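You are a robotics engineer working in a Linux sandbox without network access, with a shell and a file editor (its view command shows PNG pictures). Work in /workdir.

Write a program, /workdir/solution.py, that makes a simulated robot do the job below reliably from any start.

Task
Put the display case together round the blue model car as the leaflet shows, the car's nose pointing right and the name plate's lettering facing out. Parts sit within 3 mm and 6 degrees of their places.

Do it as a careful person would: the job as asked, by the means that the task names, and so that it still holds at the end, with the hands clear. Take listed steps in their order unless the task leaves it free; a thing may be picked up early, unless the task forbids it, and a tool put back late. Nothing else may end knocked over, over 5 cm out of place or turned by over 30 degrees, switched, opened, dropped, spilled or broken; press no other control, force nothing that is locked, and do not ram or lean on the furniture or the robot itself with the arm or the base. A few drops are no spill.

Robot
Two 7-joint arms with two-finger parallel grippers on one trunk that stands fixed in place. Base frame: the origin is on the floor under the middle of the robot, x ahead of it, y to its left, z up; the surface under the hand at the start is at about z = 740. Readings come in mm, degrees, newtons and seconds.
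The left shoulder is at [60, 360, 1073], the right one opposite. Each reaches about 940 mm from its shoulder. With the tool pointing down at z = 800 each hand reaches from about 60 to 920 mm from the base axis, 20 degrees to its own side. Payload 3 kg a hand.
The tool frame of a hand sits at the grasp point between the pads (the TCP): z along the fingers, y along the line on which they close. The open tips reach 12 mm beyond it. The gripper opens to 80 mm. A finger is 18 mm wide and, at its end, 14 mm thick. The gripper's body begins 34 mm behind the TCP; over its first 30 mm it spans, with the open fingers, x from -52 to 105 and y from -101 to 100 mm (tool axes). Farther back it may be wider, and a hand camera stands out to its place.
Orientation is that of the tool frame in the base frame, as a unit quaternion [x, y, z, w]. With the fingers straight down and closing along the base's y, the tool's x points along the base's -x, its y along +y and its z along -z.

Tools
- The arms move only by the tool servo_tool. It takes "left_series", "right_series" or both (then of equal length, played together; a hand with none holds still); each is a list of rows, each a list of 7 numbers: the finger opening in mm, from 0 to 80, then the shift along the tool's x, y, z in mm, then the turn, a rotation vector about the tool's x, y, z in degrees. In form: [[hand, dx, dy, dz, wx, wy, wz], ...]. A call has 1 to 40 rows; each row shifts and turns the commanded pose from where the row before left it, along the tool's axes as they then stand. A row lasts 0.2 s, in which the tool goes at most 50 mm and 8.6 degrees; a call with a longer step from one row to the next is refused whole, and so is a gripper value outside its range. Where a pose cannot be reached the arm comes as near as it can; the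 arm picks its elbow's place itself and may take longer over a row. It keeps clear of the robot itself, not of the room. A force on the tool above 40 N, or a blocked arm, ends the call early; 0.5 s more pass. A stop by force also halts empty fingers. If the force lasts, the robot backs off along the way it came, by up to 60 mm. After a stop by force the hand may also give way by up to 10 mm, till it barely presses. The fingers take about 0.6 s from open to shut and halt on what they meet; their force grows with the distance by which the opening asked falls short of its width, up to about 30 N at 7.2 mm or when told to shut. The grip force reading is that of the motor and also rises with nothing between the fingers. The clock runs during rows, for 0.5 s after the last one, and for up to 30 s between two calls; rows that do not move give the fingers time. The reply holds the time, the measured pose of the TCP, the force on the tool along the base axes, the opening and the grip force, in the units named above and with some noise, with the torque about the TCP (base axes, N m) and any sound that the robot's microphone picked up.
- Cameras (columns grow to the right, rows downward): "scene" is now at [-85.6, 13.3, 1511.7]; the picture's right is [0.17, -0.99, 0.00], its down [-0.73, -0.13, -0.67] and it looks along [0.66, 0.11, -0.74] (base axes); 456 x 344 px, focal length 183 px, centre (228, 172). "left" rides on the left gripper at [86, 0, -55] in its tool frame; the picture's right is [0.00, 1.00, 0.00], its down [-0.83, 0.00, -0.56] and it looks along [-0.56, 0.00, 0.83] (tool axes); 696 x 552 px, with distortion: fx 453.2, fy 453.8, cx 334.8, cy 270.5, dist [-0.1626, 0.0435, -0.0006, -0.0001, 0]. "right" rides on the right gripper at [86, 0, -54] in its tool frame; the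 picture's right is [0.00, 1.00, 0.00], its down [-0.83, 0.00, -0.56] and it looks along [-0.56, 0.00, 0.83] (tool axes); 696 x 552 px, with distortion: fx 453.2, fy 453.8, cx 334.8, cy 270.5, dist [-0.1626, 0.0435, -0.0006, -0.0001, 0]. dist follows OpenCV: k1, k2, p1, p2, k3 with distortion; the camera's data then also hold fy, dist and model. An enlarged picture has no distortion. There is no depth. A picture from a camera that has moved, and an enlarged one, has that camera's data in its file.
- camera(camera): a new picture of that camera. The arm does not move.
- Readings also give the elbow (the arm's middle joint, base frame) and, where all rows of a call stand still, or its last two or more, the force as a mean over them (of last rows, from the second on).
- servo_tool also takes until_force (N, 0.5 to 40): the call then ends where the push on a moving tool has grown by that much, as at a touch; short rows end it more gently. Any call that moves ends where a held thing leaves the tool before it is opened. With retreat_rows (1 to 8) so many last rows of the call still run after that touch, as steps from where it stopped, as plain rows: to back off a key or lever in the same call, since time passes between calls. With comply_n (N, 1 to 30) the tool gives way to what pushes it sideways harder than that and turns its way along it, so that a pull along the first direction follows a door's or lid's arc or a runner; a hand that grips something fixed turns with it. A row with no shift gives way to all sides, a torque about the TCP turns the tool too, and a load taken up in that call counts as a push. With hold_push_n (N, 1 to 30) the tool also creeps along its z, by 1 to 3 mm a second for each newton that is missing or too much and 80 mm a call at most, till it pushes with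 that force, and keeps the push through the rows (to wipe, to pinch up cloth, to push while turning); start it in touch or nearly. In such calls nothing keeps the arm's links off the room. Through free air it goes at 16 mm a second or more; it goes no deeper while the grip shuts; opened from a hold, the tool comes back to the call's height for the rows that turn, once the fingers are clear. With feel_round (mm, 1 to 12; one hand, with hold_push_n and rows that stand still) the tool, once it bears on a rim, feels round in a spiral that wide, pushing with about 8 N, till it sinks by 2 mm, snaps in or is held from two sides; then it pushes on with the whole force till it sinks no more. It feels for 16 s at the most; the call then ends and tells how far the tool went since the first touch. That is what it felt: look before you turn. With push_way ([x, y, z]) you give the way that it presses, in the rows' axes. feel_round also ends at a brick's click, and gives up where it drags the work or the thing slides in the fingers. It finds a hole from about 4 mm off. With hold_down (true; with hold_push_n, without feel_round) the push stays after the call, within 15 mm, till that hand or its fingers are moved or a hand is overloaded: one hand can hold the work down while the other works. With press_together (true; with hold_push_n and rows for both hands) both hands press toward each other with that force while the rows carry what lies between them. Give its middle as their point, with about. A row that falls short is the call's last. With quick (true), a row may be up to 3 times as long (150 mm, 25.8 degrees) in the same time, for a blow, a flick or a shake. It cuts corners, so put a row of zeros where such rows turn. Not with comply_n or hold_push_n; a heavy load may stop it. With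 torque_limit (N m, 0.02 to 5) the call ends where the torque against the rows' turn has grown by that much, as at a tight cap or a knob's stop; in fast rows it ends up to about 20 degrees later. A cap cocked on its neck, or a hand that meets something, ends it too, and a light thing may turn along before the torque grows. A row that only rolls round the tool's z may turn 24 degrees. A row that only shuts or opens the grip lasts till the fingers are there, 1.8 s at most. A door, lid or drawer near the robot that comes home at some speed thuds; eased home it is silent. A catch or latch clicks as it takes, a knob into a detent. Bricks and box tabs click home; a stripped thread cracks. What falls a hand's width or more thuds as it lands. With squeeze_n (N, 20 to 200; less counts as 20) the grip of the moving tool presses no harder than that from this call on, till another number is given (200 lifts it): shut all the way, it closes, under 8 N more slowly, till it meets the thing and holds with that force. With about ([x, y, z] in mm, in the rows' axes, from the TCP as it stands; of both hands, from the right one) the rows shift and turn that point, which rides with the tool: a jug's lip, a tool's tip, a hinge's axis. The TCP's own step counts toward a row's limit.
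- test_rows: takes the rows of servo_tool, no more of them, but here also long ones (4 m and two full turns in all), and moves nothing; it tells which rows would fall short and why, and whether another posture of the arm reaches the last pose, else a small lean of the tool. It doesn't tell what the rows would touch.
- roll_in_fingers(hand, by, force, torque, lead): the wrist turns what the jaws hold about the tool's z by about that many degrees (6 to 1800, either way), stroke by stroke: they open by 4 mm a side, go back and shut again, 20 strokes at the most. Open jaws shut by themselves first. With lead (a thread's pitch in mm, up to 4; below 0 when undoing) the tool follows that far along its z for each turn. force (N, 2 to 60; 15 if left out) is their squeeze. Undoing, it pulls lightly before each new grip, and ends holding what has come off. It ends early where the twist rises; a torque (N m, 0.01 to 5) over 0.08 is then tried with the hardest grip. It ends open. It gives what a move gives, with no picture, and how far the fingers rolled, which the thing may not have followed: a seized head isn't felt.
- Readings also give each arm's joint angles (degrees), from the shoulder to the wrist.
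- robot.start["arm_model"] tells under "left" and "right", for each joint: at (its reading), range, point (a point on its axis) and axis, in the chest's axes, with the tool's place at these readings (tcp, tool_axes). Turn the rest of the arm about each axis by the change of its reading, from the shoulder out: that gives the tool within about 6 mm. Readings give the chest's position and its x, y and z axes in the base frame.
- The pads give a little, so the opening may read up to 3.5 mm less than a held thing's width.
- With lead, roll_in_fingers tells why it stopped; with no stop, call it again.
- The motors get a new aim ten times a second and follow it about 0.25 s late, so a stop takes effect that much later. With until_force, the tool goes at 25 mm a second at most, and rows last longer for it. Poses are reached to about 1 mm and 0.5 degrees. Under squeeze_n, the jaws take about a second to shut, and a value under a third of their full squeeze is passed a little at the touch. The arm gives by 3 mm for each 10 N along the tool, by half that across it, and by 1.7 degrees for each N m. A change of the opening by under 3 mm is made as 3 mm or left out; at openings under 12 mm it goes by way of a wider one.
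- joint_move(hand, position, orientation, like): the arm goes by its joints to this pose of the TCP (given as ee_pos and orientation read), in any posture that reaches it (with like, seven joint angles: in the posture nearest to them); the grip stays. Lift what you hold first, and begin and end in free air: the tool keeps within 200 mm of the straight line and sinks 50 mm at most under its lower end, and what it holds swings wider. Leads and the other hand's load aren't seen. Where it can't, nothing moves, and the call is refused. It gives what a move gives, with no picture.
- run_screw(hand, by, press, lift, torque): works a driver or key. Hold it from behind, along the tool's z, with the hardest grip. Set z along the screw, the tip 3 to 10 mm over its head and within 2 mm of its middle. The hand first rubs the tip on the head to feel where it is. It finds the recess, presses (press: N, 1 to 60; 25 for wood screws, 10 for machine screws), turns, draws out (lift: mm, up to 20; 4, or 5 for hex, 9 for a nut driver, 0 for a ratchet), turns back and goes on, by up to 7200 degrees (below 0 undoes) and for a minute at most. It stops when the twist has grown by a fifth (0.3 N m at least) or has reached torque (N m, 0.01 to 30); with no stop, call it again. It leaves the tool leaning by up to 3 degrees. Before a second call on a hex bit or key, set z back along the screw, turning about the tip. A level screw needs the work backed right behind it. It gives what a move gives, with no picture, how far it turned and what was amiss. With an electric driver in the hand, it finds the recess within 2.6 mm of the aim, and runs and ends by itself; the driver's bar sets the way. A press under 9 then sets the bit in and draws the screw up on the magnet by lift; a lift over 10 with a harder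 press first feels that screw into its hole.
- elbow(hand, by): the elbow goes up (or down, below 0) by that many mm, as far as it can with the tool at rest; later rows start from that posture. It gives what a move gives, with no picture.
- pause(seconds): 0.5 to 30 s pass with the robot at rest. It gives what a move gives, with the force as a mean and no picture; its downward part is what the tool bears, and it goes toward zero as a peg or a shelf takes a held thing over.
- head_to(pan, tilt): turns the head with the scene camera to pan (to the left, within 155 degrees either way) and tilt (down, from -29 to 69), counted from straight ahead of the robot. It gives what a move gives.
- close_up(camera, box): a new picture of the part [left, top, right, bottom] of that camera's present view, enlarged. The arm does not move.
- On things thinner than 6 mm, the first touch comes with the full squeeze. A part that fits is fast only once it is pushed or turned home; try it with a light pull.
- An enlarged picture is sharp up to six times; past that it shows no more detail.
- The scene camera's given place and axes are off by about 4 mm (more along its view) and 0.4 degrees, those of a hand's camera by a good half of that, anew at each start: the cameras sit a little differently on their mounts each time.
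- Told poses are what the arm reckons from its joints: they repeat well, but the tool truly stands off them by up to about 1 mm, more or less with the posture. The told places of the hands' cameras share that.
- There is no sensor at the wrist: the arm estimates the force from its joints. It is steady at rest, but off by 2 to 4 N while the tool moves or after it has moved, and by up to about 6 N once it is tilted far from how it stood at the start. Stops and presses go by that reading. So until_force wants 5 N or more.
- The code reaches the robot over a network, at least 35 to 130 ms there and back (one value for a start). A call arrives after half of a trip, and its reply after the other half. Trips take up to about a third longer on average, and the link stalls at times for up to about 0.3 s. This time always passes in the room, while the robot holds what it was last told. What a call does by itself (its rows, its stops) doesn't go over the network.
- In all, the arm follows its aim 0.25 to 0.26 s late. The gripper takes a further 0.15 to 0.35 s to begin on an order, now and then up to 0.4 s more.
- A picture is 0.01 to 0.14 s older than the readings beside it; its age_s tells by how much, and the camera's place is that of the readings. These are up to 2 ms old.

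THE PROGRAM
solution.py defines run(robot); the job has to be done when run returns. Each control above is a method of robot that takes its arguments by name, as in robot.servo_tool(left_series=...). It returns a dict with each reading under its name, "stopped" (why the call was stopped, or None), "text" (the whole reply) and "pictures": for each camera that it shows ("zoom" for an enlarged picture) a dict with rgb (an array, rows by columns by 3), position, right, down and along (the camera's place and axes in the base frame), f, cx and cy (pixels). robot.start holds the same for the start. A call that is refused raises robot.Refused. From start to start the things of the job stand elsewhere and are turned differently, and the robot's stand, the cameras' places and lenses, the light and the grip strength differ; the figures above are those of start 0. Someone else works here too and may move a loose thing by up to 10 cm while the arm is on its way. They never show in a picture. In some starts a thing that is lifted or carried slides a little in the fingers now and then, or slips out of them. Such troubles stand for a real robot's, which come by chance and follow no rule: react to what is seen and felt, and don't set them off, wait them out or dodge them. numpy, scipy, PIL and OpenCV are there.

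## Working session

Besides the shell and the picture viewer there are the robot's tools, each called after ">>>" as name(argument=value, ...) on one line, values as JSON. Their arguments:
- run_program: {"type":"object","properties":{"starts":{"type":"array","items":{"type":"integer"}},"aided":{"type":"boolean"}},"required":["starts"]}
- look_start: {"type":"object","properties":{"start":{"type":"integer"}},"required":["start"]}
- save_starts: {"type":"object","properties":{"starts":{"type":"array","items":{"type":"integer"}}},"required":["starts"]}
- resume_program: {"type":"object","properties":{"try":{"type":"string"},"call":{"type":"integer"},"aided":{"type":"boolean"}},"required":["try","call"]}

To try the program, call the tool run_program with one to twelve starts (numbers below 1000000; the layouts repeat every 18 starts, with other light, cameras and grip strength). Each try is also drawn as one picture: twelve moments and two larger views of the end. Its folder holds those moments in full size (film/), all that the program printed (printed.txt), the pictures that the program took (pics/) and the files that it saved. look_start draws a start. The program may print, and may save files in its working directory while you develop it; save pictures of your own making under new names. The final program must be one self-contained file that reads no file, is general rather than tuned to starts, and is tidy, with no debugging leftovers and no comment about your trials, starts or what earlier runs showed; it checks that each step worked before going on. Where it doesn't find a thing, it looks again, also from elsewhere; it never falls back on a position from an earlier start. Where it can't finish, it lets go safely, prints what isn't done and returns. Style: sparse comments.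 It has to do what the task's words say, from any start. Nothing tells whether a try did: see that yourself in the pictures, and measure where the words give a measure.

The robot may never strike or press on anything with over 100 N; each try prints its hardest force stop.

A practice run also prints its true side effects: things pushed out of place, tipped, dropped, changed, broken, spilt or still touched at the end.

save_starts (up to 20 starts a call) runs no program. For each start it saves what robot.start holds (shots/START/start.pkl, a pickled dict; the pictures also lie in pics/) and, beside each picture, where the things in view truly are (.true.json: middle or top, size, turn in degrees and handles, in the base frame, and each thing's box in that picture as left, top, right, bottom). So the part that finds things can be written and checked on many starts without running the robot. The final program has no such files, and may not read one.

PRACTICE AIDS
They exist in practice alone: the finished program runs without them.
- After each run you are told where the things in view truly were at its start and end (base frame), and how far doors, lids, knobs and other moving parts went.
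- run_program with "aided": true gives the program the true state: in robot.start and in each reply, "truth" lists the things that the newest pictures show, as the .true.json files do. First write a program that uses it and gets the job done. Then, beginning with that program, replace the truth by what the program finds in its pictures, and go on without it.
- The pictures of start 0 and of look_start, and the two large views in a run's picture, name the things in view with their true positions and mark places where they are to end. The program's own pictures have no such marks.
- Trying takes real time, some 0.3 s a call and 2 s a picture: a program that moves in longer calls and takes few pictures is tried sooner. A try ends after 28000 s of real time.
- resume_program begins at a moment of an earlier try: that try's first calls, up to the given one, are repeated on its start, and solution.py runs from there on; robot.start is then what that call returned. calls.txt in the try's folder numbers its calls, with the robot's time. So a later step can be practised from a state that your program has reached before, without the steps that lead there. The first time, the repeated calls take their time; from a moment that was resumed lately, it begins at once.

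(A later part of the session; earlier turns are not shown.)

```bash
cd /workdir; cat src/e_cell.py src/f_find.py
```

```text
# ---------------------------------------------------------------- the work place


class Part(Thing):
    """goal and home are in the kit frame; entry is how far it sinks into its seat."""

    def __init__(self, name, shape, goal, entry, home):
        super().__init__(shape, None)
        self.name, self.goal, self.entry, self.home = name, goal, entry, home
        self.last, self.seated, self.doubts, self.misses, self.tried, self.before = None, False, 0, 0, [], []

    def lose(self):
        self.last, self.pose, self.seated = self.last if self.pose is None else self.pose, None, False


class Cell:
    """What is known of the bench, and safe ways for the hands over it."""

    def __init__(self, robot, parts):
        self.robot, self.parts = robot, parts
        self.arms = left, right = Arm(robot, "left"), Arm(robot, "right")
        left.other, right.other = right, left
        self.kit, self.plinth, self.fixed, self.barred, self.bumps = None, None, [], [], 0

    def lay_out(self, kit):
        self.kit = kit
        self.solid = self.bench, self.plinth, self.studs = Thing(BENCH, kit), Thing(PLINTH, kit), Thing(STUDS, kit)
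        self.holders, self.leaflet = Thing(HOLDERS, kit), Thing(LEAFLET, kit @ pose(223, 0, TABLE, pitch=LEAFLET_SLANT))
        self.fixed = [*self.solid, self.holders, Thing(ROOM, kit), self.leaflet]

    def goal(self, part):
        return self.plinth.pose @ part.goal

    def floor(self, points):
        level = np.array(points) * (1, 1, 0) + (0, 0, self.kit[2, 3] + BOARD)
        return self.kit[2, 3] + np.select([thing.covers(level, (0, 0, 1)) for thing in (self.plinth, self.bench)], (0, BOARD), TABLE)

    def settled(self, part, place):
        """How the part would lie level on the bench under that place."""
        level = part.at(shifted(next(part.shape.levelled(place), pose()), place[:3, 3]))
        return raised(level.pose, self.floor(level.points()).max() - level.heights()[0])

    def things(self, *without):
        return self.fixed + [part for part in self.parts if part.pose is not None and part not in without]

    @staticmethod
    def movers(arm, place, width):
        return [arm.body(place, width)] + ([arm.load.at(place @ arm.held)] if arm.load else [])

    def room(self, arm, place, width=None, without=None):
        """Least clearance of the hand, and of what it carries, at that place."""
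        movers = self.movers(arm, place, width)[:1 if without else 2]
        things = self.things(arm.load, without) + [arm.other.body()] * bool(arm.other.load)
        return min(mover.gap(thing) for mover in movers for thing in things)

    @staticmethod
    def spacing(arm, place, other_place):
        """How far apart the two arms are, seen from above."""
        mine, theirs = (np.linspace(a.shoulder, a.wrist(m), 15)[:, :2] for a, m in ((arm, place), (arm.other, other_place)))
        return np.linalg.norm(mine[:, None] - theirs, axis=2).min()

    def crowded(self, arm, place, gap):
        return self.spacing(arm, place, arm.other.pose) < gap or arm.body(place).gap(arm.other.body()) < 35

    def allowed(self, arm, place):
        return arm.strain(place) < 0.97 and self.spacing(arm, place, self.parking(arm.other)) > 225 and not any(
            a is arm and np.all(np.array(apart(place, m)) < (40, 10)) for a, m in self.barred)

    def go(self, arm, *targets, **options):
        """Moves and tells whether the hand touched something on the way."""
        stopped = arm.move(*targets, **options)
        for hand in self.arms:
            if hand.load and (stopped and "left the tool" in stopped or hand.width < max(hand.hold_width - 6, 1)):
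                part, hand.load, hand.grip = hand.load, None, 80.0
                part.lose()
                raise Trouble(f"the {part.name} slipped from the fingers")
        if stopped and "until_force" not in options:
            self.bumps += 1
            raise (Trouble if self.bumps < 4 else Failure)(f"the {arm.name} arm was stopped: {stopped}")
        return bool(stopped)

    def shaft(self, arm, place, width):
        """The place, or one beside it from which the way straight up is clearer."""
        def tightness(foot):
            way = arm.line(place, foot, 12, 10) + arm.line(foot, raised(foot, 130), 12, 10)
            return sum(max(0, 10 - self.room(arm, m, width)) ** 2 for m in way)

        feet = [place]
        if tightness(place):
            feet += [shifted(place, apply(pose(yaw=yaw), (25, 0, 0))) for yaw in range(0, 360, 45)]
        return min(feet, key=tightness)

    def route(self, arm, target):
        """The lowest way to the target that keeps clear of everything, also of what may have moved or slid."""
        start, width = arm.aim, None if arm.load else max(arm.width, arm.grip)

        def clear(way, need):
            return all(self.room(arm, m, width) > need for a, b in chain(way) for m in arm.line(a, b, 20, 10))

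        def aloft(a, b, margin):
            lowest = min(mover.heights()[0] for m in (a, b) for mover in self.movers(arm, m, width))
            return lowest > self.kit[2, 3] + 35 and clear([a, b], margin)

        margins = (35, 20, 8) if arm.load else (20, 8)
        if max(apart(start, target)) < 15 or aloft(start, target, margins[0]):
            return [target]
        leave, enter = self.shaft(arm, start, width), self.shaft(arm, target, width)
        for margin, z in itertools.product(margins, max(start[2, 3], target[2, 3]) + np.arange(0, 300, 20)):
            up, over = at_height(leave, z), at_height(enter, z)
            if max(arm.strain(up), arm.strain(over)) < max(0.99, arm.strain(start) + 0.01) and aloft(up, over, margin):
                if clear([start, leave, up], min(1, self.room(arm, start, width) - 1)) and clear([over, enter, target], 0):
                    return [b for a, b in chain([start, leave, up, over, enter, target]) if max(apart(a, b)) > 0.01]
        self.barred.append((arm, target))
        raise Trouble(f"no clear way for the {arm.name} hand")

    def travel(self, arm, target):
        """Goes to the target; where the arm's posture does not let it, by way of its parking place."""
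        arm.correct(inv(arm.offset))
        for _ in range(2):
            targets, other = self.route(arm, target), arm.other
            if not other.load and any(self.crowded(arm, m, 300) for m in arm.way(targets, 50, 30)):
                self.park(other)
            if self.follow(arm, targets) and np.all(np.array(apart(arm.pose, target)) < (6, 3)):
                return
            log("PRINT short", arm.name, arm.split(arm.aim), arm.split(target), arm.joints)  #D
            self.park(arm)
        self.barred.append((arm, target))
        raise Trouble(f"the {arm.name} arm fell short")

    def follow(self, arm, targets):
        """Goes there with the elbow turned so that it keeps off the wall and does not drift."""
        links, way = arm.links, arm.way(targets, 40, 10)

        def rate(swing):
            postures = np.array(list(itertools.accumulate(way, links.toward, initial=(swing or [arm.joints])[-1])))
            near = self.kit[1, 3] + WALL + ELBOW_ROOM - min(links.state(q)[2][1] for q in [*swing, *postures[1:]])
            wound = np.maximum(abs(postures - links.middle) - links.span + 8, 0).max(0).sum()
            return max(near, 0) + min(wound, 30) / 3 + max(abs(postures[-1, 2]) - 30, 0) / 3 + len(swing), near, swing

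        cost, near, swing = rate([])
        if cost > 5:
            swings = [links.swing(arm.joints, sign) for sign in (1, -1)]
            options = [rate(swing[:n]) for swing in swings for n in (1, 2, 3, 4, 6, 8) if n <= len(swing)]
            _, near, swing = min([(cost, near, [])] + options, key=lambda option: option[0])
        if swing or near > 0: log("follow", arm.name, len(way), near, cost, len(swing), arm.joints)  #D
        if swing and (near < 15 or len(way) < 4):
            for joints in swing[::-2][::-1]:
                arm.take_posture(joints, arm.aim)
            near = rate([])[1]
        # With the wrist bent backwards the arm swings its elbow unforeseeably, so it goes step by step.
        if near > 15 and len(way) > 3 or arm.joints[5] < 0 and len(way) > 1:
            return all(self.follow(arm, [m]) for m in (targets if targets[1:] else [way[(len(way) - 1) // 2]] + targets))
        if near > 25 or not arm.reaches(targets):
            return False
        self.go(arm, *targets)
        return True

    def parking(self, arm):
        return tool(430, self.kit[1, 3] + 20 + 410 * arm.side, self.kit[2, 3] + 250)

    def park(self, arm):
        place = self.parking(arm)
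        if apart(arm.aim, place)[0] > 20 and not self.follow(arm, self.route(arm, place)):
            foot = self.shaft(arm, arm.aim, None)
            self.go(arm, foot, at_height(foot, place[2, 3]))
            arm.take_posture(arm.easy, place)

    def look(self, arm, box=None):
        if box is None:
            view = View(arm.call("camera", camera=arm.name)["pictures"][arm.name], arm.mount)
        else:
            view = View(arm.call("close_up", camera=arm.name, box=box)["pictures"]["zoom"], arm.mount)
        view.pose, view.white = arm.offset @ view.pose, arm.white
        view.hands, view.blockers = [a.body() for a in self.arms], [self.plinth, self.holders] + self.parts
        keep(self, arm, view)  #D
        return view

    def anchored(self, arm, details=()):
        """A look, enlarged at the given points, that also sets the arm's reckoning right by the plinth and its posts."""
        view = self.look(arm)
        for pixel in map(view.pixels, details):
            if view.inside(pixel, 30):
                corner = np.clip(pixel - view.size / 9, 0, view.size * 7 / 9)
                view.details.append(self.look(arm, np.r_[corner, corner + view.size * 2 / 9].astype(int).tolist()))
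        marks = [self.plinth] + [part for part in self.parts if part.seated and part.shape is POST]
        marks += [self.studs] * bool(arm.load and arm.load.shape is PLATE)
        pivot = pose(*view.ground([view.centre], self.kit[2, 3])[0])
        sights = list(itertools.product([view] + view.details, marks))
        chains = [(inv(seen.pose) @ pivot, inv(pivot) @ mark.pose) for seen, mark in sights]
        fit = Fit(sights, lambda x: [near @ twist(x) @ rest for near, rest in chains], (1.8, 1.8, 1.5, 0.25, 0.25, 0.4), 15)
        view.doubt = np.full(3, 2.0)
        log("anchor", arm.name, fit.count, fit.match, fit.x, fit.spread[:3])  #D
        if fit.count > 25 and fit.match > 0.37:
            view.doubt = 2 * fit.spread[:3] + 0.2
            shift = pivot @ inv(twist(fit.x)) @ inv(pivot)
            for seen in [view] + view.details:
                seen.pose = shift @ seen.pose
            arm.correct(shift)
        elif fit.count > 150:
            self.track_plinth(view)
        return view

    def track_plinth(self, view):
        fit = locate(self.plinth, [view], (10, 10, 1.5, 0.1, 0.1, 3), starts=80)
        log("track", fit.match, fit.x)  #D
        if fit.match > 0.45 and np.abs(fit.x[[0, 1, 5]] * (1, 1, 2)).max() > 4:
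            shift = self.plinth.pose @ pose(*fit.x[:2], 0, fit.x[5]) @ inv(self.plinth.pose)
            for thing in [self.plinth, self.studs] + [part for part in self.parts if part.seated]:
                thing.pose = shift @ thing.pose
            raise Trouble("the plinth has moved")

    def visit(self, points, distance, arms=None, unlike=(), part=None):
        """Takes a hand to where it sees the points of the part well, from another side than the given views."""
        middle, options = points.mean(0), []
        _, sizes, axes = np.linalg.svd((points - middle)[:, :2], full_matrices=False)
        others = unit(np.reshape([view.pose[:2, 2] for view in unlike], (-1, 2)))
        blockers = [self.plinth] + [thing for thing in self.parts if thing.pose is not None and thing is not part]
        for arm, yaw, lean, far in itertools.product(arms or self.arms, range(0, 360, 30), (0, 20), (1, 1.35, 1.8)):
            place = pose(*middle, yaw, -lean) @ tool(86 - 0.56 * far * distance, 0, 0.83 * far * distance - 55)
            if not self.allowed(arm, place) or arm.other.load and self.crowded(arm, place, 240):
                continue
            eye = copy.copy(arm.eye)
            eye.pose, eye.blockers = place @ arm.camera, blockers
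            eye.hands = [arm.body(place)] + [arm.other.body()] * bool(arm.other.load)
            seen, way = eye.shows(points).mean(), unit(eye.pose[:2, 2])
            score = (seen - 0.4 * (far - 1) - lean / 400 + 0.4 * (1 - sizes[1] / sizes[0]) * abs(way @ axes[1])
                     - sum(0.3 * max(0, alike) ** 2 + 0.5 * (alike > 0.8) for alike in others @ way)
                     - max(0, arm.strain(place) - 0.8) - apart(arm.aim, place)[0] / 3000
                     - abs(arm.split(place)[6] - arm.split(arm.aim)[6]) / 1500)
            options += [(score, arm, place)] * bool(seen > 0.25)
        for _, arm, place in sorted(options, key=lambda option: -option[0]):
            if self.room(arm, place) > 30 and (not arm.other.load or arm.reaches(self.route(arm, place))):
                self.travel(arm, place)
                return arm
        raise Trouble("no place to look from")


# ---------------------------------------------------------------- finding things


Earlier = collections.namedtuple("Earlier", "arm place view poses")


class Scout(Cell):
    def survey(self):
        """Finds the kit from afar, then from close by with both hand cameras."""
        self.lay_out(self.find_kit())
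        views = [self.measure_plinth(arm) for arm in self.arms]
        for part in self.parts:
            if part.shape in RACKED:
                part.pose = self.kit @ part.home
        foot = find_leaflet(views, self.kit)
        if foot is not None:
            self.leaflet.pose = self.kit @ foot @ pose(-8, pitch=LEAFLET_SLANT)

    def find_kit(self):
        score, kit = find_board(View(self.robot.start["pictures"]["scene"]))
        for pan, tilt in ((0, 50), (30, 45), (-30, 45), (0, 35)):
            if score < 0.4:
                self.robot.head_to(pan=pan, tilt=tilt)
                score, kit = find_board(View(self.robot.camera(camera="scene")["pictures"]["scene"]))
        if score < 0.4:
            raise Failure("the project board was not found")
        return kit

    def measure_plinth(self, arm):
        """Finds how the camera sits on the hand, by the fingers that it sees, and where the plinth is."""
        for x, y, z, yaw in ((-45, 60, 175, -20), (-60, 0, 220, 0), (-40, 40, 150, -45)):
            self.travel(arm, self.kit @ tool(x, y * arm.side, z, yaw * arm.side))
            view = self.look(arm)
            bare, first, pads = copy.copy(view), copy.copy(arm.eye), Thing(PADS, arm.pose)
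            bare.hands, bare.blockers, first.pose = [], [], view.told
            fingers = Fit([(first, pads), (bare, pads)], lambda v: [inv(view.told @ twist(v)) @ arm.pose] * 2,
                          (2, 2, 4, 0.1, 0.1, 0.15))
            view.pose = view.told @ twist(fingers.x)
            fit = locate(self.plinth, [view], (12, 10, 3, 0.1, 0.1, 2), starts=80)
            log("plinth", arm.name, fingers.matches, fingers.x, fit.match, fit.x)  #D
            if fingers.match > 0.45 and fit.match > 0.45:
                break
        else:
            raise Failure("the plinth was not found")
        felt = apply(fit.pose, grid(np.linspace(-5, 25, 6), np.linspace(-90, 90, 30), (0,)))
        colour = np.median(view.sample(view.pixels(felt)[None])[0], 0)
        arm.mount, arm.camera = twist(fingers.x), inv(arm.pose) @ view.pose
        arm.white = view.white = colour / colour[1]
        share = 1 if arm is self.arms[0] else 0.5
        self.lay_out(self.kit @ pose(*fit.x[:3] * share, fit.x[5] * share))
        return view

    def laid_flat(self, part, place, view):
        """The ways in which the part can lie level on the bench so that it shows at about that place."""
        for level in part.shape.levelled(place):
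            z = self.floor(place[None, :3, 3])[0] - part.at(level).heights()[0]
            yield shifted(level, view.ground(view.pixels(place[None, :3, 3]), z)[0])

    def overlook(self, arm, start, end):
        """Pictures of the ground that a part is to be carried over, to find it by if it falls."""
        self.park(arm.other)
        pictures, span = [], np.linspace(-100, 100, 7)
        for share in (0.7, 0.35, 0.1):
            area = (start + share * (end - start))[:3, 3] + grid(span, span, (0,))
            area[:, 2] = self.floor(area) + 3
            with contextlib.suppress(Trouble):
                self.visit(area, 310, [arm], [earlier.view for earlier in pictures])
                pictures.append(Earlier(arm, arm.aim, self.anchored(arm), {part: part.pose for part in self.parts}))
        return pictures

    def in_picture(self, earlier, place):
        return earlier.view.inside(earlier.view.pixels(at_height(place, self.kit[2, 3])[:3, 3]), 70)

    def trace(self, part):
        """What has changed since the pictures that were taken before the part was handled, or None."""
        views, others = [], [other for other in self.parts if other is not part]
        for arm, place, earlier, poses in sorted(part.before, key=lambda e: not self.in_picture(e, part.last))[:3]:
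            with contextlib.suppress(Trouble):
                self.park(arm.other)
                self.travel(arm, place)
                view = self.anchored(arm).since(earlier, self.kit[2, 3] - 10)
                view.old = part.at(poses[part])
                view.moved = [other.at(m) for other in others for m in (other.pose, poses[other])
                              if m is not None and other.pose is not poses[other]]
                views.append(view)
        solid = [self.plinth, self.holders] + [other for other in others if other.pose is not None and other.shape.opaque]
        return Trace(views, solid, self.floor) if views else None

    def misfit(self, part):
        """How far the part is from its place, in mm; two degrees count as one mm."""
        goal = self.goal(part)
        return min(np.max(np.array(apart(part.pose @ turn, goal)) / (1, 2)) for turn in part.shape.turns)

    def possible(self, part):
        """Whether the part would rest on something there and not be where something else is."""
        others = [other for other in self.parts if other.pose is not None and other is not part.original]
        gap = min(part.gap(thing) for thing in [*self.solid, *others])
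        return self.misfit(part) < 2.5 or (
            gap > -4 - part.shape.radius / 20 and min(gap, part.gap(self.holders)) < 8
            and part.gap(self.leaflet) > -15
            and all(other.covers(part.points(), 4 if other.shape in PANES else 1.5).mean() < 0.6 for other in others))

    def recognise(self, part, views, guesses=(), trace=None):
        """The pose that fits the views best and is possible at all, or None."""
        search = Search(views[-1], part.shape)
        best = (0.0, None)
        near = [locate(part.model(guess), views, (8, 8, 8, 10, 5, 5), starts=60).pose for guess in guesses]
        for guess in [*guesses, *near, *search.candidates(self.floor)]:
            free = locate(part.model(guess), views, (4, 4, 4, 3, 3, 3), starts=10)
            fits = [(free, 0.0)] + [(locate(part.model(flat), views, (3, 3, 0.8, 0.1, 0.1, 3), pose(*flat[:3, 3]), 10), 0.06)
                                    for flat in self.laid_flat(part, free.pose, views[-1])]
            for fit, bonus in fits:
                paint, change = search.painted(fit.pose[None])[0], trace.support(fit.pose) if trace else 0
                score = fit.match + 0.15 * paint + 0.4 * change + bonus
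                shown = (fit.matches[-1] > 0.4 and paint > 0.2 and change > -0.15
                         or part.shape in PANES and fit.match > 0.3 and change > 0.3)
                if fit.count > 25 and shown and score > best[0] and self.possible(part.at(fit.pose)):
                    best = (score, fit.pose)
                    note = (fit.matches, paint, change, bonus)  #D
        log("recognise", part.name, *((note, untwist(inv(self.kit) @ best[1])) if best[0] else ()))  #D
        return best[1] if best[0] > 0.55 else None

    def confirm(self, part, guesses, trace, far=None):
        """Looks closely at where the part seems to be, and takes its pose once two looks in a row agree."""
        views, last = ([far], guesses[0]) if far else ([], None)
        for _ in range(4):
            arm = self.visit(part.at(guesses[0]).points(), max(190, 2 * part.shape.radius), unlike=views, part=part)
            views.append(self.anchored(arm))
            changes = trace.views if part.shape in PANES and not far else []
            place = self.recognise(part, changes + views[-2:], guesses, trace)
            if place is None and (far or len(views) > 2):
                break
            agreed = place is not None and last is not None and len(distinct([place, last], part.shape, (20, 25))) < 2
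            guesses, last = (guesses, last) if place is None else ([place], place)
            if agreed and part.shape is PLATE:
                ways = [place @ turn for turn in LONG_PANE.turns]
                evidence = np.array([plate_evidence(views[bool(far):], way) for way in ways])
                place, agreed = ways[evidence.argmax()], np.diff(np.sort(evidence))[-1] >= 1
                log("evidence", evidence)  #D
            if agreed:
                part.pose = place
                verdict(self, part)  #D
                return True
        return False

    def find(self, part):
        """Looks for what has changed, then where the part was last, then over the whole bench."""
        trace = self.trace(part)
        for guess in trace.guesses[:2] if trace else ():
            log("trace", part.name, trace.support(guess), untwist(inv(self.kit) @ guess))  #D
            rolls = (0, 30, 60) if part.shape is POST else (0,)
            with contextlib.suppress(Trouble):
                if trace.support(guess) > 0.1 and self.confirm(part, [guess @ pose(yaw=roll) for roll in rolls], trace):
                    return
        last = apply(inv(self.kit), part.last[:3, 3]) if part.last is not None else part.home[:3, 3]
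        tiles = sorted(grid((-110, 70), np.arange(-500, 501, 200), (0,)), key=lambda p: np.linalg.norm(p - last))
        guesses, far = [place for place in [part.last] + part.tried[-1:] if place is not None], []
        for i, (x, y, _) in enumerate([last, last] + tiles + tiles):
            area = apply(self.kit, grid(x + np.linspace(-110, 110, 5), y + np.linspace(-110, 110, 5), (BOARD,)))
            # The second time round, the earlier pictures are no longer trusted.
            trace = trace if i < 2 + len(tiles) else None
            with contextlib.suppress(Trouble):
                far = [self.anchored(self.visit(area, 340, unlike=far if i == 1 or i > 13 else ()))]
                place = self.recognise(part, far, guesses, trace)
                if place is not None and self.confirm(part, [place], trace, far[0]):
                    return
        raise Failure(f"the {part.name} was not found")
```

```bash
cd /workdir; cat src/a_core.py src/b_shapes.py
```

```text
"""Assembles the display case: posts, car, long panes, short panes, lid, name plate."""
import collections
import contextlib
import copy
import functools
import heapq
import itertools
import operator

import cv2
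import numpy as np
from numpy.linalg import inv
from scipy.spatial.transform import Rotation

# Poses are 4 x 4 matrices in mm. The kit frame lies in the middle of the plinth's top face,
# x away from the name plate's side and z up.


def pose(x=0.0, y=0.0, z=0.0, yaw=0.0, pitch=0.0, roll=0.0):
    a = np.radians([yaw, pitch, roll])
    (cy, cp, cr), (sy, sp, sr) = np.cos(a), np.sin(a)
    return np.array([[cy * cp, cy * sp * sr - sy * cr, cy * sp * cr + sy * sr, x],
                     [sy * cp, sy * sp * sr + cy * cr, sy * sp * cr - cy * sr, y],
                     [-sp, cp * sr, cp * cr, z], [0, 0, 0, 1]])


def twist(v):
    """Pose from a shift and a rotation vector in degrees."""
    m = np.eye(4)
    m[:3, :3] = cv2.Rodrigues(np.radians(np.asarray(v[3:6], float)))[0]
    m[:3, 3] = v[:3]
    return m


def untwist(m):
    return np.r_[m[:3, 3], Rotation.from_matrix(m[:3, :3]).as_rotvec(degrees=True)]


def apply(m, points):
    return np.asarray(points, float) @ m[:3, :3].T + m[:3, 3]


def shifted(m, v):
    out = m.copy()
    out[:3, 3] += v
    return out


def raised(m, dz):
    return shifted(m, (0, 0, dz))


def at_height(m, z):
    return raised(m, z - m[2, 3])


def apart(a, b):
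    """Distance and angle between two poses."""
    d = untwist(inv(a) @ b)
    return np.linalg.norm(d[:3]), np.linalg.norm(d[3:])


def heading(m):
    return np.degrees(np.arctan2(m[1, 0], m[0, 0]))


def wrapped(angle):
    return (angle + 180) % 360 - 180


def unit(v):
    v = np.asarray(v, float)
    return v / np.maximum(np.linalg.norm(v, axis=-1, keepdims=True), 1e-9)


DOWN = pose(pitch=180)


def tool(x=0.0, y=0.0, z=0.0, yaw=0.0, lean=0.0):
    """Fingers down, camera behind them; a lean points the fingers away from the camera's side."""
    return pose(x, y, z, yaw, -lean) @ DOWN


class Trouble(Exception):
    """A step did not go as planned and has to be looked at again."""


class Failure(Exception):
    """The job cannot go on."""


# ---------------------------------------------------------------- arms


class Linkage:
    """The joints of an arm, to foresee where its elbow goes."""

    def __init__(self, start, name):
        model, chest = start["arm_model"][name], np.array(start["chest position"])
        self.zero, self.axes, self.points = np.array(model["at"]), unit(model["axis"]), np.array(model["point"]) + chest
        self.middle, self.span = np.mean(model["range"], 1), np.ptp(model["range"], axis=1) / 2
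        self.tool = pose(*(chest + model["tcp"]))
        self.tool[:3, :3] = np.transpose(model["tool_axes"])

    def state(self, joints):
        """Tool pose, Jacobian and elbow."""
        m, points, axes = np.eye(4), [], []
        for point, axis, angle in zip(self.points, self.axes, joints - self.zero):
            points.append(apply(m, point)), axes.append(m[:3, :3] @ axis)
            turn = twist(np.r_[point, axis * angle])
            m = m @ shifted(turn, -turn[:3, :3] @ point)
        m = m @ self.tool
        return m, np.c_[np.radians(np.cross(axes, m[:3, 3] - points)), axes].T, points[3]

    def toward(self, joints, place):
        """The least change of the joints that takes the tool to a near place."""
        now, jacobian, _ = self.state(joints)
        miss = untwist(inv(now) @ place).reshape(2, 3) @ now[:3, :3].T
        return joints + np.linalg.lstsq(jacobian, miss.ravel(), rcond=None)[0]

    def swing(self, joints, sign):
        """Postures with the same tool pose, the elbow turned ever farther one way."""
        place, way, postures = self.state(joints)[0], sign * np.eye(7)[2], [joints]
        for _ in range(8):
            free = np.linalg.svd(self.state(postures[-1])[1])[2][-1]
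            way = free * np.sign(free @ way)
            postures.append(self.toward(postures[-1] + 16 * way, place))
        return list(itertools.takewhile(lambda q: np.all(abs(q - self.middle) < self.span - 3), postures[1:]))


class Arm:
    def __init__(self, robot, name):
        self.robot, self.name = robot, name
        self.side = 1 if name == "left" else -1
        self.links = Linkage(robot.start, name)
        self.shoulder = self.links.points[0]
        self.other = self.load = self.held = None
        self.offset = np.eye(4)
        self.read(robot.start)
        self.aim, self.easy, self.grip = self.pose, self.joints, 80.0
        self.eye, self.white = View(robot.start["pictures"][name]), np.ones(3, np.float32)
        self.camera, self.mount = inv(self.pose) @ self.eye.told, np.eye(4)

    def read(self, reply):
        told = pose(*reply[self.name + "_ee_pos"])
        told[:3, :3] = Rotation.from_quat(reply[self.name + "_orientation"]).as_matrix()
        self.pose = self.offset @ told
        self.width, self.elbow = reply[self.name + "_width"], reply[self.name + "_elbow"]
        self.joints = np.array(reply[self.name + "_joint angles"])
        self.force = np.array(reply[self.name + "_ft_force"])
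        if self.load:
            self.load.pose = self.pose @ self.held

    def call(self, control, **arguments):
        reply = getattr(self.robot, control)(**arguments)
        for arm in (self, self.other):
            if arm.name + "_ee_pos" in reply:
                arm.read(reply)
        return reply

    def correct(self, shift):
        """Takes in that the tool is really moved by shift from where it was thought to be."""
        self.offset, self.pose, self.aim = shift @ self.offset, shift @ self.pose, shift @ self.aim

    def body(self, place=None, width=None):
        return Thing(hand_shape(round(self.width if width is None else width)), self.pose if place is None else place)

    def wrist(self, m):
        return m[:3, 3] - 207 * m[:3, 2]

    def split(self, m):
        """A tool pose as position, tilt vector and the yaw that the last joint can reach."""
        axis = np.cross((0, 0, -1), m[:3, 2])
        tilt = unit(axis) * np.degrees(np.arccos(np.clip(-m[2, 2], -1, 1)))
        yaw = heading(twist(np.r_[0, 0, 0, -tilt]) @ m @ DOWN)
        x, y, _ = self.wrist(m) - self.shoulder
        middle = np.degrees(np.arctan2(y, x)) - 45 * self.side + self.wind(m)
        return np.r_[m[:3, 3], tilt, middle + wrapped(yaw - middle)]

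    @staticmethod
    def join(v):
        return twist(v[:6]) @ tool(yaw=v[6])

    def wind(self, m):
        """Roughly how far the last joint stands from the middle of its range."""
        x, y, _ = (unit(self.wrist(m) - self.shoulder) - (0, 0, 0.4)) @ m[:3, :3]
        return wrapped(45 * self.side - np.degrees(np.arctan2(y, -x)))

    def strain(self, m):
        """Above 1 the arm is too stretched, too folded or too wound up to work well."""
        d = self.wrist(m) - self.shoulder
        along = d @ m[:3, 2]
        reach = np.hypot(np.linalg.norm(d - along * m[:3, 2]) - 88, along)
        return max(reach / 700, 230 / max(reach, 1), abs(self.wind(m)) / 160)

    def line(self, start, end, step, turn, eased=False):
        """Poses on the way from start to end, at most step and turn apart."""
        a, b = self.split(start), self.split(end)
        if apart(start, end)[1] < 20:
            b[6] = a[6] + wrapped(b[6] - a[6])
        angle = np.linalg.norm(b[3:6] - a[3:6]) + abs(b[6] - a[6])
        n = int(max(1, np.ceil(np.linalg.norm(b[:3] - a[:3]) / step), np.ceil(angle / turn)))
        pace = np.r_[0.25, 0.75, np.ones(n - 2), 0.75, 0.25] if eased and n > 1 else np.ones(n)
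        return [self.join(a + (b - a) * s) for s in np.cumsum(pace) / pace.sum()]

    def bend(self, m):
        """How far the wrist would be bent there, with the elbow as it was at the start."""
        way = self.line(self.links.state(self.easy)[0], m, 100, 25)
        return functools.reduce(self.links.toward, way, self.easy)[5]

    def way(self, targets, step, turn, eased=False):
        return [m for start, end in chain([self.aim, *targets]) for m in self.line(start, end, step, turn, eased)]

    def rows(self, targets, step, turn, eased=False):
        way = [self.aim] + self.way(targets, step, turn, eased)
        return [[float(self.grip)] + untwist(inv(a) @ b).tolist() for a, b in chain(way)]

    def reaches(self, targets):
        try:
            reply = self.robot.test_rows(**{self.name + "_series": self.rows(targets, 400, 60)})
        except self.robot.Refused:
            return False
        return "short" not in reply["text"]

    def play(self, rows, **options):
        """Runs rows and keeps track of the commanded pose; returns why they were stopped."""
        for first in range(0, len(rows), 40):
            part = rows[first:first + 40]
            reply = self.call("servo_tool", **{self.name + "_series": part}, **options)
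            if reply["stopped"]:
                self.aim = self.pose
                return reply["stopped"]
            for row in part:
                self.aim = self.aim @ twist(row[1:])
        return None

    def move(self, *targets, step=40, turn=7.5, **options):
        stopped = self.play(self.rows(targets, step, turn, step > 8), **options)
        if not stopped:
            off = untwist(inv(self.aim) @ self.pose)
            self.aim = self.aim @ twist(off * (0.35 if np.linalg.norm(off[:3]) < 3 else 1))
        return stopped

    def jaws(self, width):
        self.grip = float(np.clip(width, 0, 80))
        return self.play([[self.grip, 0, 0, 0, 0, 0, 0]] * 2)

    def take_posture(self, joints, place):
        told = inv(self.offset) @ place
        try:
            reply = self.call("joint_move", hand=self.name, position=told[:3, 3].tolist(), like=joints.tolist(),
                              orientation=Rotation.from_matrix(told[:3, :3]).as_quat().tolist())
        except self.robot.Refused:
            return
        self.aim = self.pose if reply["stopped"] else place
        if reply["stopped"]:
            raise Trouble(f"the {self.name} arm was stopped: {reply['stopped']}")


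# ---------------------------------------------------------------- shapes

SIGNS = list(itertools.product((-1, 1), repeat=2))
CORNERS = np.array(list(itertools.product((-1, 1), repeat=3)))


def box(x, y, z):
    """Middle and half sizes of a box; each side is a range or a half size about zero."""
    ends = np.array([(-v, v) if np.isscalar(v) else sorted(v) for v in (x, y, z)], float)
    return np.r_[ends.mean(1), (ends[:, 1] - ends[:, 0]) / 2]


def outline(b, inset=0.0):
    """The edges of a box or a flat rectangle, left short of the corners."""
    lines = set()
    for axis, signs in itertools.product(range(3), SIGNS):
        if b[3 + axis] > inset:
            start = np.insert(np.delete(b[3:], axis) * signs, axis, 0) + b[:3]
            run = np.eye(3)[axis] * (b[3 + axis] - inset)
            lines.add((tuple(start - run), tuple(start + run)))
    return sorted(lines)


def chain(points):
    return list(zip(points[:-1], points[1:]))


def mirrored(points):
    return chain(np.array(points)) + chain(np.array(points) * (1, -1, 1))


def arc(radius, place, span=180):
    a = np.radians(np.linspace(-span, span, 21))
    return chain(apply(place, radius * np.c_[np.cos(a), np.sin(a), 0 * a]))


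def dots(lines, step):
    """Points on the lines, each with its line's direction."""
    out = []
    for a, b in np.array(lines, float):
        n = max(1, round(np.linalg.norm(b - a) / step))
        out += [np.r_[a + (b - a) * (i + 0.5) / n, unit(b - a)] for i in range(n)]
    return np.array(out)


def grid(x, y, z):
    return np.array(list(itertools.product(x, y, z)), float)


class Shape:
    """boxes bound the shape and core hides its own edges; an opaque one hides all behind its boxes.

    turns leave it looking the same, and rough is how far its edges may be off.
    """

    def __init__(self, boxes, edges=(), core=None, paint=None, rests=(), turns=(np.eye(4),), grips=(), opaque=False,
                 rough=0.15):
        self.boxes = np.array(boxes)
        self.core = self.boxes if core is None else np.array(core).reshape(-1, 6)
        self.cover = self.boxes if opaque else self.core
        self.edges = np.vstack(edges) if len(edges) else None
        self.paint, self.rests, self.turns, self.opaque, self.rough = paint, rests, turns, opaque, rough
        self.grips = sorted(grips, key=lambda grip: grip.cost)
        self.corners = (self.boxes[:, None, :3] + self.boxes[:, None, 3:] * CORNERS).reshape(-1, 3)
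        self.radius = np.linalg.norm(self.corners, axis=1).max()
        self.fallen = self

    def skin(self, count):
        """Points spread over the faces of the main box, each with its normal times its share of the area."""
        middle, half = self.boxes[0].reshape(2, 3)
        areas, faces = 4 * half.prod() / half, []
        counts = np.ceil(2 * half / np.sqrt(areas.sum() / count)).astype(int)
        for axis, side in itertools.product(range(3), (-1, 1)):
            spans = [np.linspace(-1, 1, 2 * n + 1)[1::2] for n in counts]
            spans[axis] = [side]
            points = grid(*spans) * half + middle
            faces.append(np.c_[points, np.tile(np.eye(3)[axis] * side * areas[axis] / len(points), (len(points), 1))])
        return np.vstack(faces)

    def levelled(self, place):
        """The nearest attitudes to that of the place in which the shape can rest on level ground."""
        ups = {tuple(np.round(turn[:3, :3] @ rest[2, :3])) for rest in self.rests for turn in self.turns}
        for up in sorted((place[:3, :3] @ up for up in ups), key=lambda up: -up[2])[:2]:
            if up[2] > 0.5:
                tilt = np.degrees(np.arccos(min(up[2], 1)))
                yield twist(np.r_[0, 0, 0, unit(np.cross(up, (0, 0, 1))) * tilt]) @ shifted(place, -place[:3, 3])


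class Thing:
    def __init__(self, shape, place):
        self.shape, self.pose, self.original = shape, place, self

    def at(self, place):
        moved = copy.copy(self)
        moved.pose = place
        return moved

    def model(self, place):
        """The thing at that place, with the edges that show there."""
        moved = self.at(place)
        moved.shape = self.shape if place[2, 2] ** 2 > 0.99 else self.shape.fallen
        return moved

    def points(self, most=60):
        return apply(self.pose, self.shape.edges[::1 + len(self.shape.edges) // most, :3])

    def heights(self):
        z = apply(self.pose, self.shape.corners)[:, 2]
        return z.min(), z.max()

    def gap(self, other):
        """Clearance between two things, negative where they overlap."""
        m = inv(other.pose) @ self.pose
        far = np.linalg.norm(m[:3, 3]) - self.shape.radius - other.shape.radius
        if far > 40:
            return far
        turned = m[:3, :3].T
        axes = np.vstack([np.eye(3), turned, (turned @ SKEW).reshape(9, 3)])
        axes = unit(axes[np.linalg.norm(axes, axis=1) > 1e-3]).T
        a, b = self.shape.boxes, other.shape.boxes
        between = (apply(m, a[:, :3]) @ axes)[:, None] - b[:, :3] @ axes
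        return (abs(between) - (a[:, 3:] @ abs(turned @ axes))[:, None] - b[:, 3:] @ abs(axes)).max(2).min()

    def covers(self, points, slack):
        """Which points lie in the thing or within slack of it."""
        boxes = self.shape.boxes
        return (abs(apply(inv(self.pose), points)[:, None] - boxes[:, :3]) < boxes[:, 3:] + slack).all(2).any(1)

    def pierced(self, starts, rays, boxes):
        """Where along each ray it first meets one of the boxes."""
        m = inv(self.pose)
        rays = (rays @ m[:3, :3].T)[..., None, :] + 1e-9
        middle = (boxes[:, :3] - apply(m, starts)[..., None, :]) / rays
        half = np.maximum(boxes[:, 3:] - 0.25, 0.01) / abs(rays)
        enter, leave = (middle - half).max(-1), (middle + half).min(-1)
        return np.where((enter < leave) & (enter > 0), enter, np.inf).min(-1, initial=np.inf)


SKEW = np.cross(np.eye(3)[:, None], np.eye(3))
# A grip is the tool's pose in the part's frame. The part turns by skew about the tool's x as the
# fingers shut, and the tips feel up to sink deeper for the ground.
Grip = collections.namedtuple("Grip", "pose width opening cost skew sink", defaults=(0, 0))


@functools.lru_cache(None)
def hand_shape(width):
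    w = width / 2
    boxes = [box(20, 101, (-110, -34)), box((-52, -20), 16, (-84, -44)), box((75, 110), 14, (-81, -46)),
             box((20, 80), 14, (-98, -62)), box(46, 46, (-270, -110))]
    for s in (-1, 1):
        boxes += [box(9, (s * w, s * (w + 14)), (-5, 12)), box(10, (s * (w + 2), s * (w + 20)), (-14, -5)),
                  box(11, (s * (w + 4), s * (w + 27)), (-34, -14))]
    return Shape(boxes)


def post_shape():
    long_edges = [((i * x, j * y, -41), (i * x, j * y, 41)) for i, j in SIGNS for x, y in ((7, 7), (7, 2), (2, 7))]
    ends = [line for z in (-43.3, 43.3) for line in outline(box(3, 3, (z, z)), 0.6)]
    tips = [line for z in (-43.3, 43.3) for i, j in SIGNS
            for line in outline(box((3.2 * i, 5.9 * i), (3.2 * j, 5.9 * j), (z, z)), 0.6)]
    grips = [Grip(tool(0, 0, 27, 0, lean), 14, 26, abs(lean) / 30) for lean in (0, 8, -8, 15, -15, 22, -22, 30, -30)]
    grips += [Grip(tool(-back * side, 0, z, 0, lean * side), 14, opening, lean / 30 + back / 10 + 8 - opening / 3.25)
              for z, leans in ((27, (45, 60, 75, 90, 102, 115, 130)), (3, (60, 75, 90, 115))) for lean in leans for side in (1, -1)
              for back in (0, 6.5, 9.5) for opening in (26, 20)]
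    return Shape([box(7, 7, 43.5)], [dots(long_edges, 6), dots(ends, 1.2), dots(tips, 0.8)],
                 [box((2 * i, 7 * i), (2 * j, 7 * j), 41.5) for i, j in SIGNS] + [box(3, 3, 43.3)],
                 {"grey": grid((-4, 4), (-4, 4), (-36, -18, 0, 18, 36))}, [pose(pitch=90), pose()],
                 [pose(yaw=yaw, roll=roll) for roll in (0, 180) for yaw in (0, 90, 180, 270)], grips, True)


def pane_shape(half):
    strips = [box(half - 1.8, 1.7, (z, z)) for z in (-33.6, 33.8)]
    long_edges = [((-b[3], y, b[2]), (b[3], y, b[2])) for b in strips for y in (-1.7, 1.7)]
    tips = [((i * b[3], -0.9, b[2]), (i * b[3], 0.9, b[2])) for b in strips for i in (-1, 1)]
    places = (0, -24, 24) if half < 60 else (0, -30, 30, -65, 65)
    grips = [Grip(tool(x, 0, 22, 0, lean), 3, 14, abs(lean) / 30 + abs(x) / 25)
             for x in places for lean in (0, 8, -8, 15, -15, 22, -22, 35, -35)]
    grips += [Grip(pose(x, 0, 22, roll=skew) @ tool(lean=lean), 3, 14 + 0.7 * abs(skew), 1.5 + abs(x) / 25 + abs(skew) / 8, -skew)
              for x in places for lean in (0, 22, -22) for skew in (14, -14, 28, -28)]
    grips += [Grip(pose(pitch=90) @ tool(0, 0, half - 8, 0, lean), 3, 16, 4) for lean in (0, 30, -30, 55, -55)]
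    grips += [Grip(pose(roll=90 + roll) @ pose(x, pitch=-lean) @ tool(z=back - abs(roll) / 2), 68 - abs(roll) / 6, opening,
                   20 - opening / 5 + abs(abs(x) - 35) / 30 + abs(roll) / 5 + abs(lean) / 15, 0, 6)
              for x in (0, 35, -35, 65, -65, 95, -95) if abs(x) < half for opening in (80, 75) for roll in (0, 8, -8, 16, -16)
              for lean, back in ((0, 13), (25, 8), (-25, 8), (50, 6), (-50, 6))]
    shape = Shape([box(half, 1.5, 34)], [dots(long_edges, half / 14), dots(tips, 0.4)],
                  [box(half - 1.8, 1.9, (32.4 * s, 33.4 * s)) for s in (-1, 1)],
                  {"cyan": grid(np.linspace(6 - half, half - 6, 10), (0,), (-33.7, 33.7))}, [pose(roll=90), pose()],
                  [pose(), pose(yaw=180), pose(roll=180), pose(pitch=180)], grips)
    shape.fallen = copy.copy(shape)
    ends = [((x, 0, -30), (x, 0, 30)) for x in (-half, half)]
    shape.fallen.edges, shape.fallen.rough = np.vstack([dots(long_edges, half / 10), dots(ends, 3)]), 0.6
    return shape


def car_shape():
    lines = (mirrored([(13.5, 0, 22.8), (13.4, 23, 21.8), (33.3, 28.1, 10.9), (33.3, 0, 11.7)])
             + mirrored([(-21, 0, 24), (-21, 22.6, 23), (-34.8, 23.1, 19.2), (-34.7, 0, 20.3)])
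             + mirrored([(13.1, 35.1, 9), (-20.6, 36.6, 11.8), (-20.8, 26.5, 22.5), (13.1, 25.8, 21.8)])
             + mirrored([(93.8, 0, -5.5), (93.6, 22.1, -6.7), (81.5, 32.2, 0.5), (54, 36.1, 9.1), (33.6, 36.2, 9.2)])
             + mirrored([(-94.1, 0, 11.6), (-94.1, 32.3, 9.4), (-80.7, 37.4, 12.5), (-35.6, 38.5, 13.5)]))
    grips = [Grip(tool(2, 0, 12, yaw, lean), 77, 80, abs(lean) / 15 + (yaw == 0))
             for yaw in (180, 0) for lean in (0, 8, -8, 15, -15)]
    grips += [Grip(pose(-4, 0, 2, roll=roll) @ tool(0, 0, 14, yaw), 44, 70, 5) for roll in (90, -90) for yaw in (0, 180)]
    return Shape([box(94, 41, (-24, 13)), box((-75, 33), 35, (13, 17)), box((-40, 25), 28, (17, 24))],
                 [dots(lines, 3.5), dots(arc(11, pose(49.2, 0, 9, pitch=9), 140), 2)],
                 [box((-85, 30), 32, (-18, 7)), box((30, 80), 28, (-18, -2)), box((-20, 12), 22, (7, 20))],
                 {"blue": np.vstack([grid((-85, -60, 60, 75), (-24, 24), (3,)), grid((-10, 5), (-14, 14), (23,))])},
                 [pose(), pose(roll=90), pose(roll=-90)], grips=grips, opaque=True, rough=0.4)


def lid_shape():
    rim = [box(121.3, (61.5 * s, 65.3 * s), (-16.5, -5.5)) for s in (-1, 1)]
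    rim += [box((117.5 * s, 121.3 * s), 65.3, (-16.5, -5.5)) for s in (-1, 1)]
    lines = [line for a, b, z in ((121.3, 65.3, -5.5), (117.5, 61.5, -5.5), (121.3, 65.3, -16.5), (117.5, 61.5, -14))
             for line in outline(box(a, b, (z, z)), 3)]
    grips = [Grip(tool(0, 0, 9.5, yaw, lean), 23.5, 46, abs(lean) / 15 + abs(yaw - 90) / 60)
             for yaw in range(0, 180, 30) for lean in (0, 8, -8, 15, -15)]
    return Shape([box(121.5, 65.5, (-16.5, -5.5)), box(12, 12, (-5.5, 16.5))],
                 [dots(lines, 9), dots(arc(10, pose(z=16.5)) + arc(12, pose(z=14.4)), 3)], rim + [box(8, 8, (2, 14))],
                 {"gold": grid((-6, 6), (-6, 6), (12,)), "grey": dots(outline(box(119.4, 63.4, (-7, -7))), 40)[:, :3]},
                 [pose()], [pose(), pose(yaw=180)], grips)


def plate_shape():
    grips = [Grip(pose(roll=roll) @ tool(x, 0, back, yaw), 18 if roll % 180 else 12, 32, 1 + abs(x) / 20)
             for roll, back in ((0, 5), (180, 5), (90, 7.5), (-90, 7.5)) for x in (0, -22, 22) for yaw in (0, 180)]
    grips += [Grip(pose(z=up, roll=roll) @ tool(0, 0, back, yaw), 76, 80, 1.5 + (back + up) / 5)
              for roll in np.arange(0, 360, 7.5) for back, up in ((5, 0), (10.5, 0), (7.5, 3), (10, 3)) for yaw in (90, -90)]
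    return Shape([box(38, 6, 9)], [dots(outline(box(37.9, 6, 9), 1.2), 2.5)],
                 paint={"gold": grid((-32, -16, 0, 16, 32), (-3, 3), (-5, 5))},
                 rests=[pose(roll=roll) for roll in (0, 90, 180, 270)], grips=grips)


POST, CAR, LID, PLATE = post_shape(), car_shape(), lid_shape(), plate_shape()
PANES = LONG_PANE, SHORT_PANE = pane_shape(106.6), pane_shape(50.6)
RACKED = POST, LONG_PANE, SHORT_PANE
PLINTH = Shape([box(80, 126, (-22, 0))], [dots(outline(box(80, 126, 0), 3) + outline(box((-35, 55), 100, 0), 3), 4)])

TABLE, BOARD, WALL = -32.0, -22.0, -650.0
TABLE_HEIGHT, ELBOW_ROOM, LEAFLET_SLANT = 740.0, 165.0, 26.6
BOARD_BOX = box((-107, 195), (-370, 350), (TABLE, BOARD))
BENCH = Shape([box((-215, 600), (WALL, 1400), (-72, TABLE)), BOARD_BOX], core=())
HOLDERS = Shape([box((143, 173), (-80, 110), (BOARD, -4))]
                + [box((x - 11, x + 11), (y - 9, y + 9), (BOARD, -4))
                   for xs, ys in (((-37, 105), (-175, -215)), ((112, 180), (145, 185))) for x in xs for y in ys])
STUDS = Shape([box((-70, -66), (24 * s, 28 * s), (0, 8)) for s in (-1, 1)]
              + [box((10 + 26 * i, 10 + 44 * i), (40 * j, 68 * j), (0, 5)) for i, j in SIGNS],
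              [dots([((-68, y, 0.5), (-68, y, 5)) for y in (-28, -24, 24, 28)], 0.5)], ())
ROOM = Shape([box(1500, (WALL - 100, WALL), 1500), box((-100, 500), (560, 1200), (TABLE, 25))], core=())
LEAFLET = Shape([box((0, 80), 330, (0, 300))], core=())
PADS = Shape([box(54, 54, 10)], [dots([line for points in (
    [(9.3, 48.9, -3.6), (9.3, 48.9, 8.3)], [(9.3, 41.5, 9.3), (9.3, 52, 9.3)], [(8, 49, -4.6), (-9, 48.9, -4.6)],
    [(-10, 41.5, -4.6), (-10, 48, -4.6)], [(9.3, 53.75, -3.6), (9.3, 53.75, 7.8)], [(-10, 40.4, -4), (-10, 40.4, 0.4)])
    for line in mirrored(points)], 0.7)], ())
```

```bash
cd /workdir; ls runs/ | tail -8; sed -n 305,316p runs/040_start9/calls.txt | cut -c1-420; cat src/z_dev.py; cat res.py; cat lib.py | head -80
```

```text
038_start13
039_start13
040_start1
040_start11
040_start15
040_start4
040_start5
040_start9
305 458.5 s camera
306 460.6 s test_rows
307 466.2 s servo_tool
308 466.3 s camera
309 476.6 s servo_tool
310 476.9 s test_rows
311 483.3 s servo_tool
312 486.6 s servo_tool
313 489.3 s servo_tool
314 491.2 s servo_tool
315 492.8 s servo_tool
316 494.3 s joint_move


import pickle, time
np.set_printoptions(precision=2, suppress=True, linewidth=250)
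_dev = {"n": 0, "t": 0, "truth": None}


def log(*a):
    def f(v):
        if isinstance(v, (float, np.floating)): return "%.2f" % v
        if isinstance(v, tuple): return "(" + " ".join(map(f, v)) + ")"
        return " ".join(str(v).split())
    with open("log.txt", "a") as o: o.write("%4.0f #%d " % (_dev["t"], _dev["n"]) + " ".join(map(f, a)) + "\n")


def keep(cell, arm, view):
    _dev["n"] += 1
    d = dict(_dev["pic"], arm=arm.name, mount=arm.mount, offset=arm.offset, white=arm.white, kit=cell.kit, plinth=cell.plinth.pose, truth=_dev["truth"],
             arms={a.name: (a.pose, a.width) for a in cell.arms}, held=arm.held, load=arm.load and cell.parts.index(arm.load),
             parts=[(p.pose, p.seated) for p in cell.parts])
    d["rgb"] = cv2.imencode(".png", np.asarray(d["rgb"]))[1]
    pickle.dump(d, open("v%03d.pkl" % _dev["n"], "wb"))


def verdict(cell, part):
    key = part.name.replace("corner ", "").replace("name ", "").split()[0]
    t = min((t for t in _dev["truth"] or [] if key in t["name"]), key=lambda t: np.linalg.norm(t["centre"] - part.pose[:3, 3]), default=None)
    log("FOUND", part.name, (inv(cell.kit) @ part.pose)[:3, 3].round(), "tilt %.0f" % np.degrees(np.arccos(min(1, abs(part.pose[2, 2])))),
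        *(("true", t["tilt"], "err", (part.pose[:3, 3] - t["centre"]).round(1)) if t else ()))


_call = Arm.call


def _logged(self, control, **arguments):
    r = _call(self, control, **arguments)
    _dev["t"] = r.get("time", _dev["t"])
    if control == "camera": _dev["pic"], _dev["truth"] = r["pictures"][self.name], r.get("truth")
    if control == "close_up": _dev["pic"] = r["pictures"]["zoom"]
    extra = [l[:200] for l in r["text"].split("\n") if control not in ("camera", "close_up") and not l.startswith(("left_", "right_", "time", "chest", "head", "left joints", "right joints", "stopped", "stops so far", "hardest press"))]
    if extra or r.get("stopped") and "as much as was asked" not in r.get("stopped") or control == "joint_move":
        log("!!", control, self.name, r.get("stopped"), extra, self.pose[:3, 3], self.joints)
    if self.side < 0: _dev["elbow"] = min(_dev.get("elbow", 0), self.elbow[1])
    if self.load and control == "servo_tool": _dev["carry"] = _dev.get("carry", 0) + 1
    return r


Arm.call = _logged
_print = print


def print(*a):
    log("PRINT", *a)
    if not str(a[0]).startswith("#D"): _print(*a)


_run = run


def run(robot):
    try:
        _run(robot)
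    except Exception:
        import traceback
        open("log.txt", "a").write(traceback.format_exc()[-1200:])
        _print("CRASH")
    finally:
        log("END elbow", _dev.get("elbow"), "cpu", time.process_time())
        r = robot.camera(camera="scene")
        pickle.dump(dict(r["pictures"]["scene"], truth=r.get("truth")), open("end.pkl", "wb"))


# dev: go on from the state of an earlier try
def _resume(self):
    import glob
    folder = glob.glob("/workdir/runs/" + _FROM[0])[0]
    for n in range(1, _FROM[1] + 1):
        d = pickle.load(open(f"{folder}/v{n:03d}.pkl", "rb"))
        arm = self.arms[d["arm"] == "right"]
        arm.mount, arm.white = d["mount"], d["white"]
    self.lay_out(d["kit"])
    self.plinth.pose = self.studs.pose = d["plinth"]
    for arm in self.arms:
        arm.camera = arm.camera @ arm.mount
    for p, (m, s) in zip(self.parts, d["parts"]):
        p.pose, p.seated = m, s
    self.arms[0].call("pause", seconds=0.5)
    for arm in self.arms:
        arm.aim, arm.grip = arm.pose, 80.0
    _then(self)


_init = Builder.__init__


def _initing(self, robot, parts):
    robot.start = pickle.load(open(f"/workdir/shots/{_FROM[2]}/start.pkl", "rb"))
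    _init(self, robot, parts)


Builder.__init__, Builder.assemble = _initing, _resume
import glob,pickle,sys,time,os
for _f in sorted(glob.glob('/workdir/src/[a-y]_*.py')): exec(compile(open(_f).read(),_f,'exec'))
np.set_printoptions(precision=2,suppress=True,linewidth=200)
def ld(f): return pickle.load(open(glob.glob(f)[0],'rb'))
def truth(p,name): return [t for t in p['truth'] if name in t['name']]
def draw(view,things,sc=2,crop=None,col=(0,0,255),gain=1.4,im=None):
    if im is None:
        im=cv2.resize((255*(np.clip(view.rgb,0,255)/255)**(1/gain)).astype(np.uint8)[...,::-1],None,fx=sc,fy=sc,interpolation=cv2.INTER_CUBIC)
    for t in things:
        e=t.shape.edges; P=apply(t.pose,e[:,:3]); s=view.shows(P,t); uv=(view.pixels(P[s])+.5)*sc-.5
        for u,v in uv: cv2.circle(im,(int(round(u*16)),int(round(v*16))),12,col,-1,cv2.LINE_AA,4)
    if crop is not None: im=im[int(crop[1]*sc):int(crop[3]*sc),int(crop[0]*sc):int(crop[2]*sc)]
    return im
def save(name,ims,cols=2,flip=True):
    h=max(i.shape[0] for i in ims); w=max(i.shape[1] for i in ims)
    ims=[np.pad(i[::-1,::-1] if flip else i,((0,h-i.shape[0]),(0,w-i.shape[1]),(0,0))) for i in ims]
    while len(ims)%cols: ims.append(np.zeros_like(ims[0]))
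    cv2.imwrite(name,np.vstack([np.hstack(ims[i:i+cols]) for i in range(0,len(ims),cols)]))
def hand_of(p): return Thing(hand_shape(round(p['width'])),p['tool'])
def mount_of(p):
    v=View(p); rel=inv(v.told)@p['tool']
    f=Fit([(v,Thing(PADS,p['tool']))],lambda x:[inv(twist(x))@rel],[2,2,4,.1,.1,.15]); return twist(f.x),f
def view_of(p,m):
    v=View(p,m); v.hands=[Thing(hand_shape(round(w)),T) for T,w in p['arms'].values()] if 'arms' in p else []; return v
def log(*a): print(*a)
class _R: pass
def replay(run,n):
    """cell, arm, view as they were at picture n of a dev run"""
    d=pickle.load(open(glob.glob(f'/workdir/runs/{run}/v{n:03d}.pkl')[0],'rb')); d['rgb']=cv2.imdecode(d['rgb'],1)
    r=_R(); r.start=pickle.load(open('/workdir/shots/0/start.pkl','rb')); c=Builder(r,kit_parts()); c.lay_out(d['kit'])
    for p,(m,s) in zip(c.parts,d['parts']): p.pose,p.seated=m,s
    for a in c.arms:
        a.pose,a.width=d['arms'][a.name]; a.aim=a.pose; a.grip=a.width
        if a.name==d['arm']: arm=a
    arm.mount,arm.offset,arm.white,arm.held=d['mount'],d['offset'],d['white'],d['held']
    arm.load=None if d['load'] is None else c.parts[d['load']]
    if 'plinth' in d: c.plinth.pose=c.studs.pose=d['plinth']
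    k=[n]
    def call(control,**kw):
        if control=='camera': k[0]=n; return {'pictures':{arm.name:d}}
        k[0]+=1; z=pickle.load(open(glob.glob(f'/workdir/runs/{run}/v{k[0]:03d}.pkl')[0],'rb')); z['rgb']=cv2.imdecode(z['rgb'],1); return {'pictures':{'zoom':z}}
    arm.call=call
    c.d=d
    return c,arm
def keep(*a): pass
def label(im,t,flip=True):
    im=np.ascontiguousarray(im[::-1,::-1]); cv2.putText(im,t,(4,18),0,.6,(0,0,255),2); return im
def verdict(*a): pass
```

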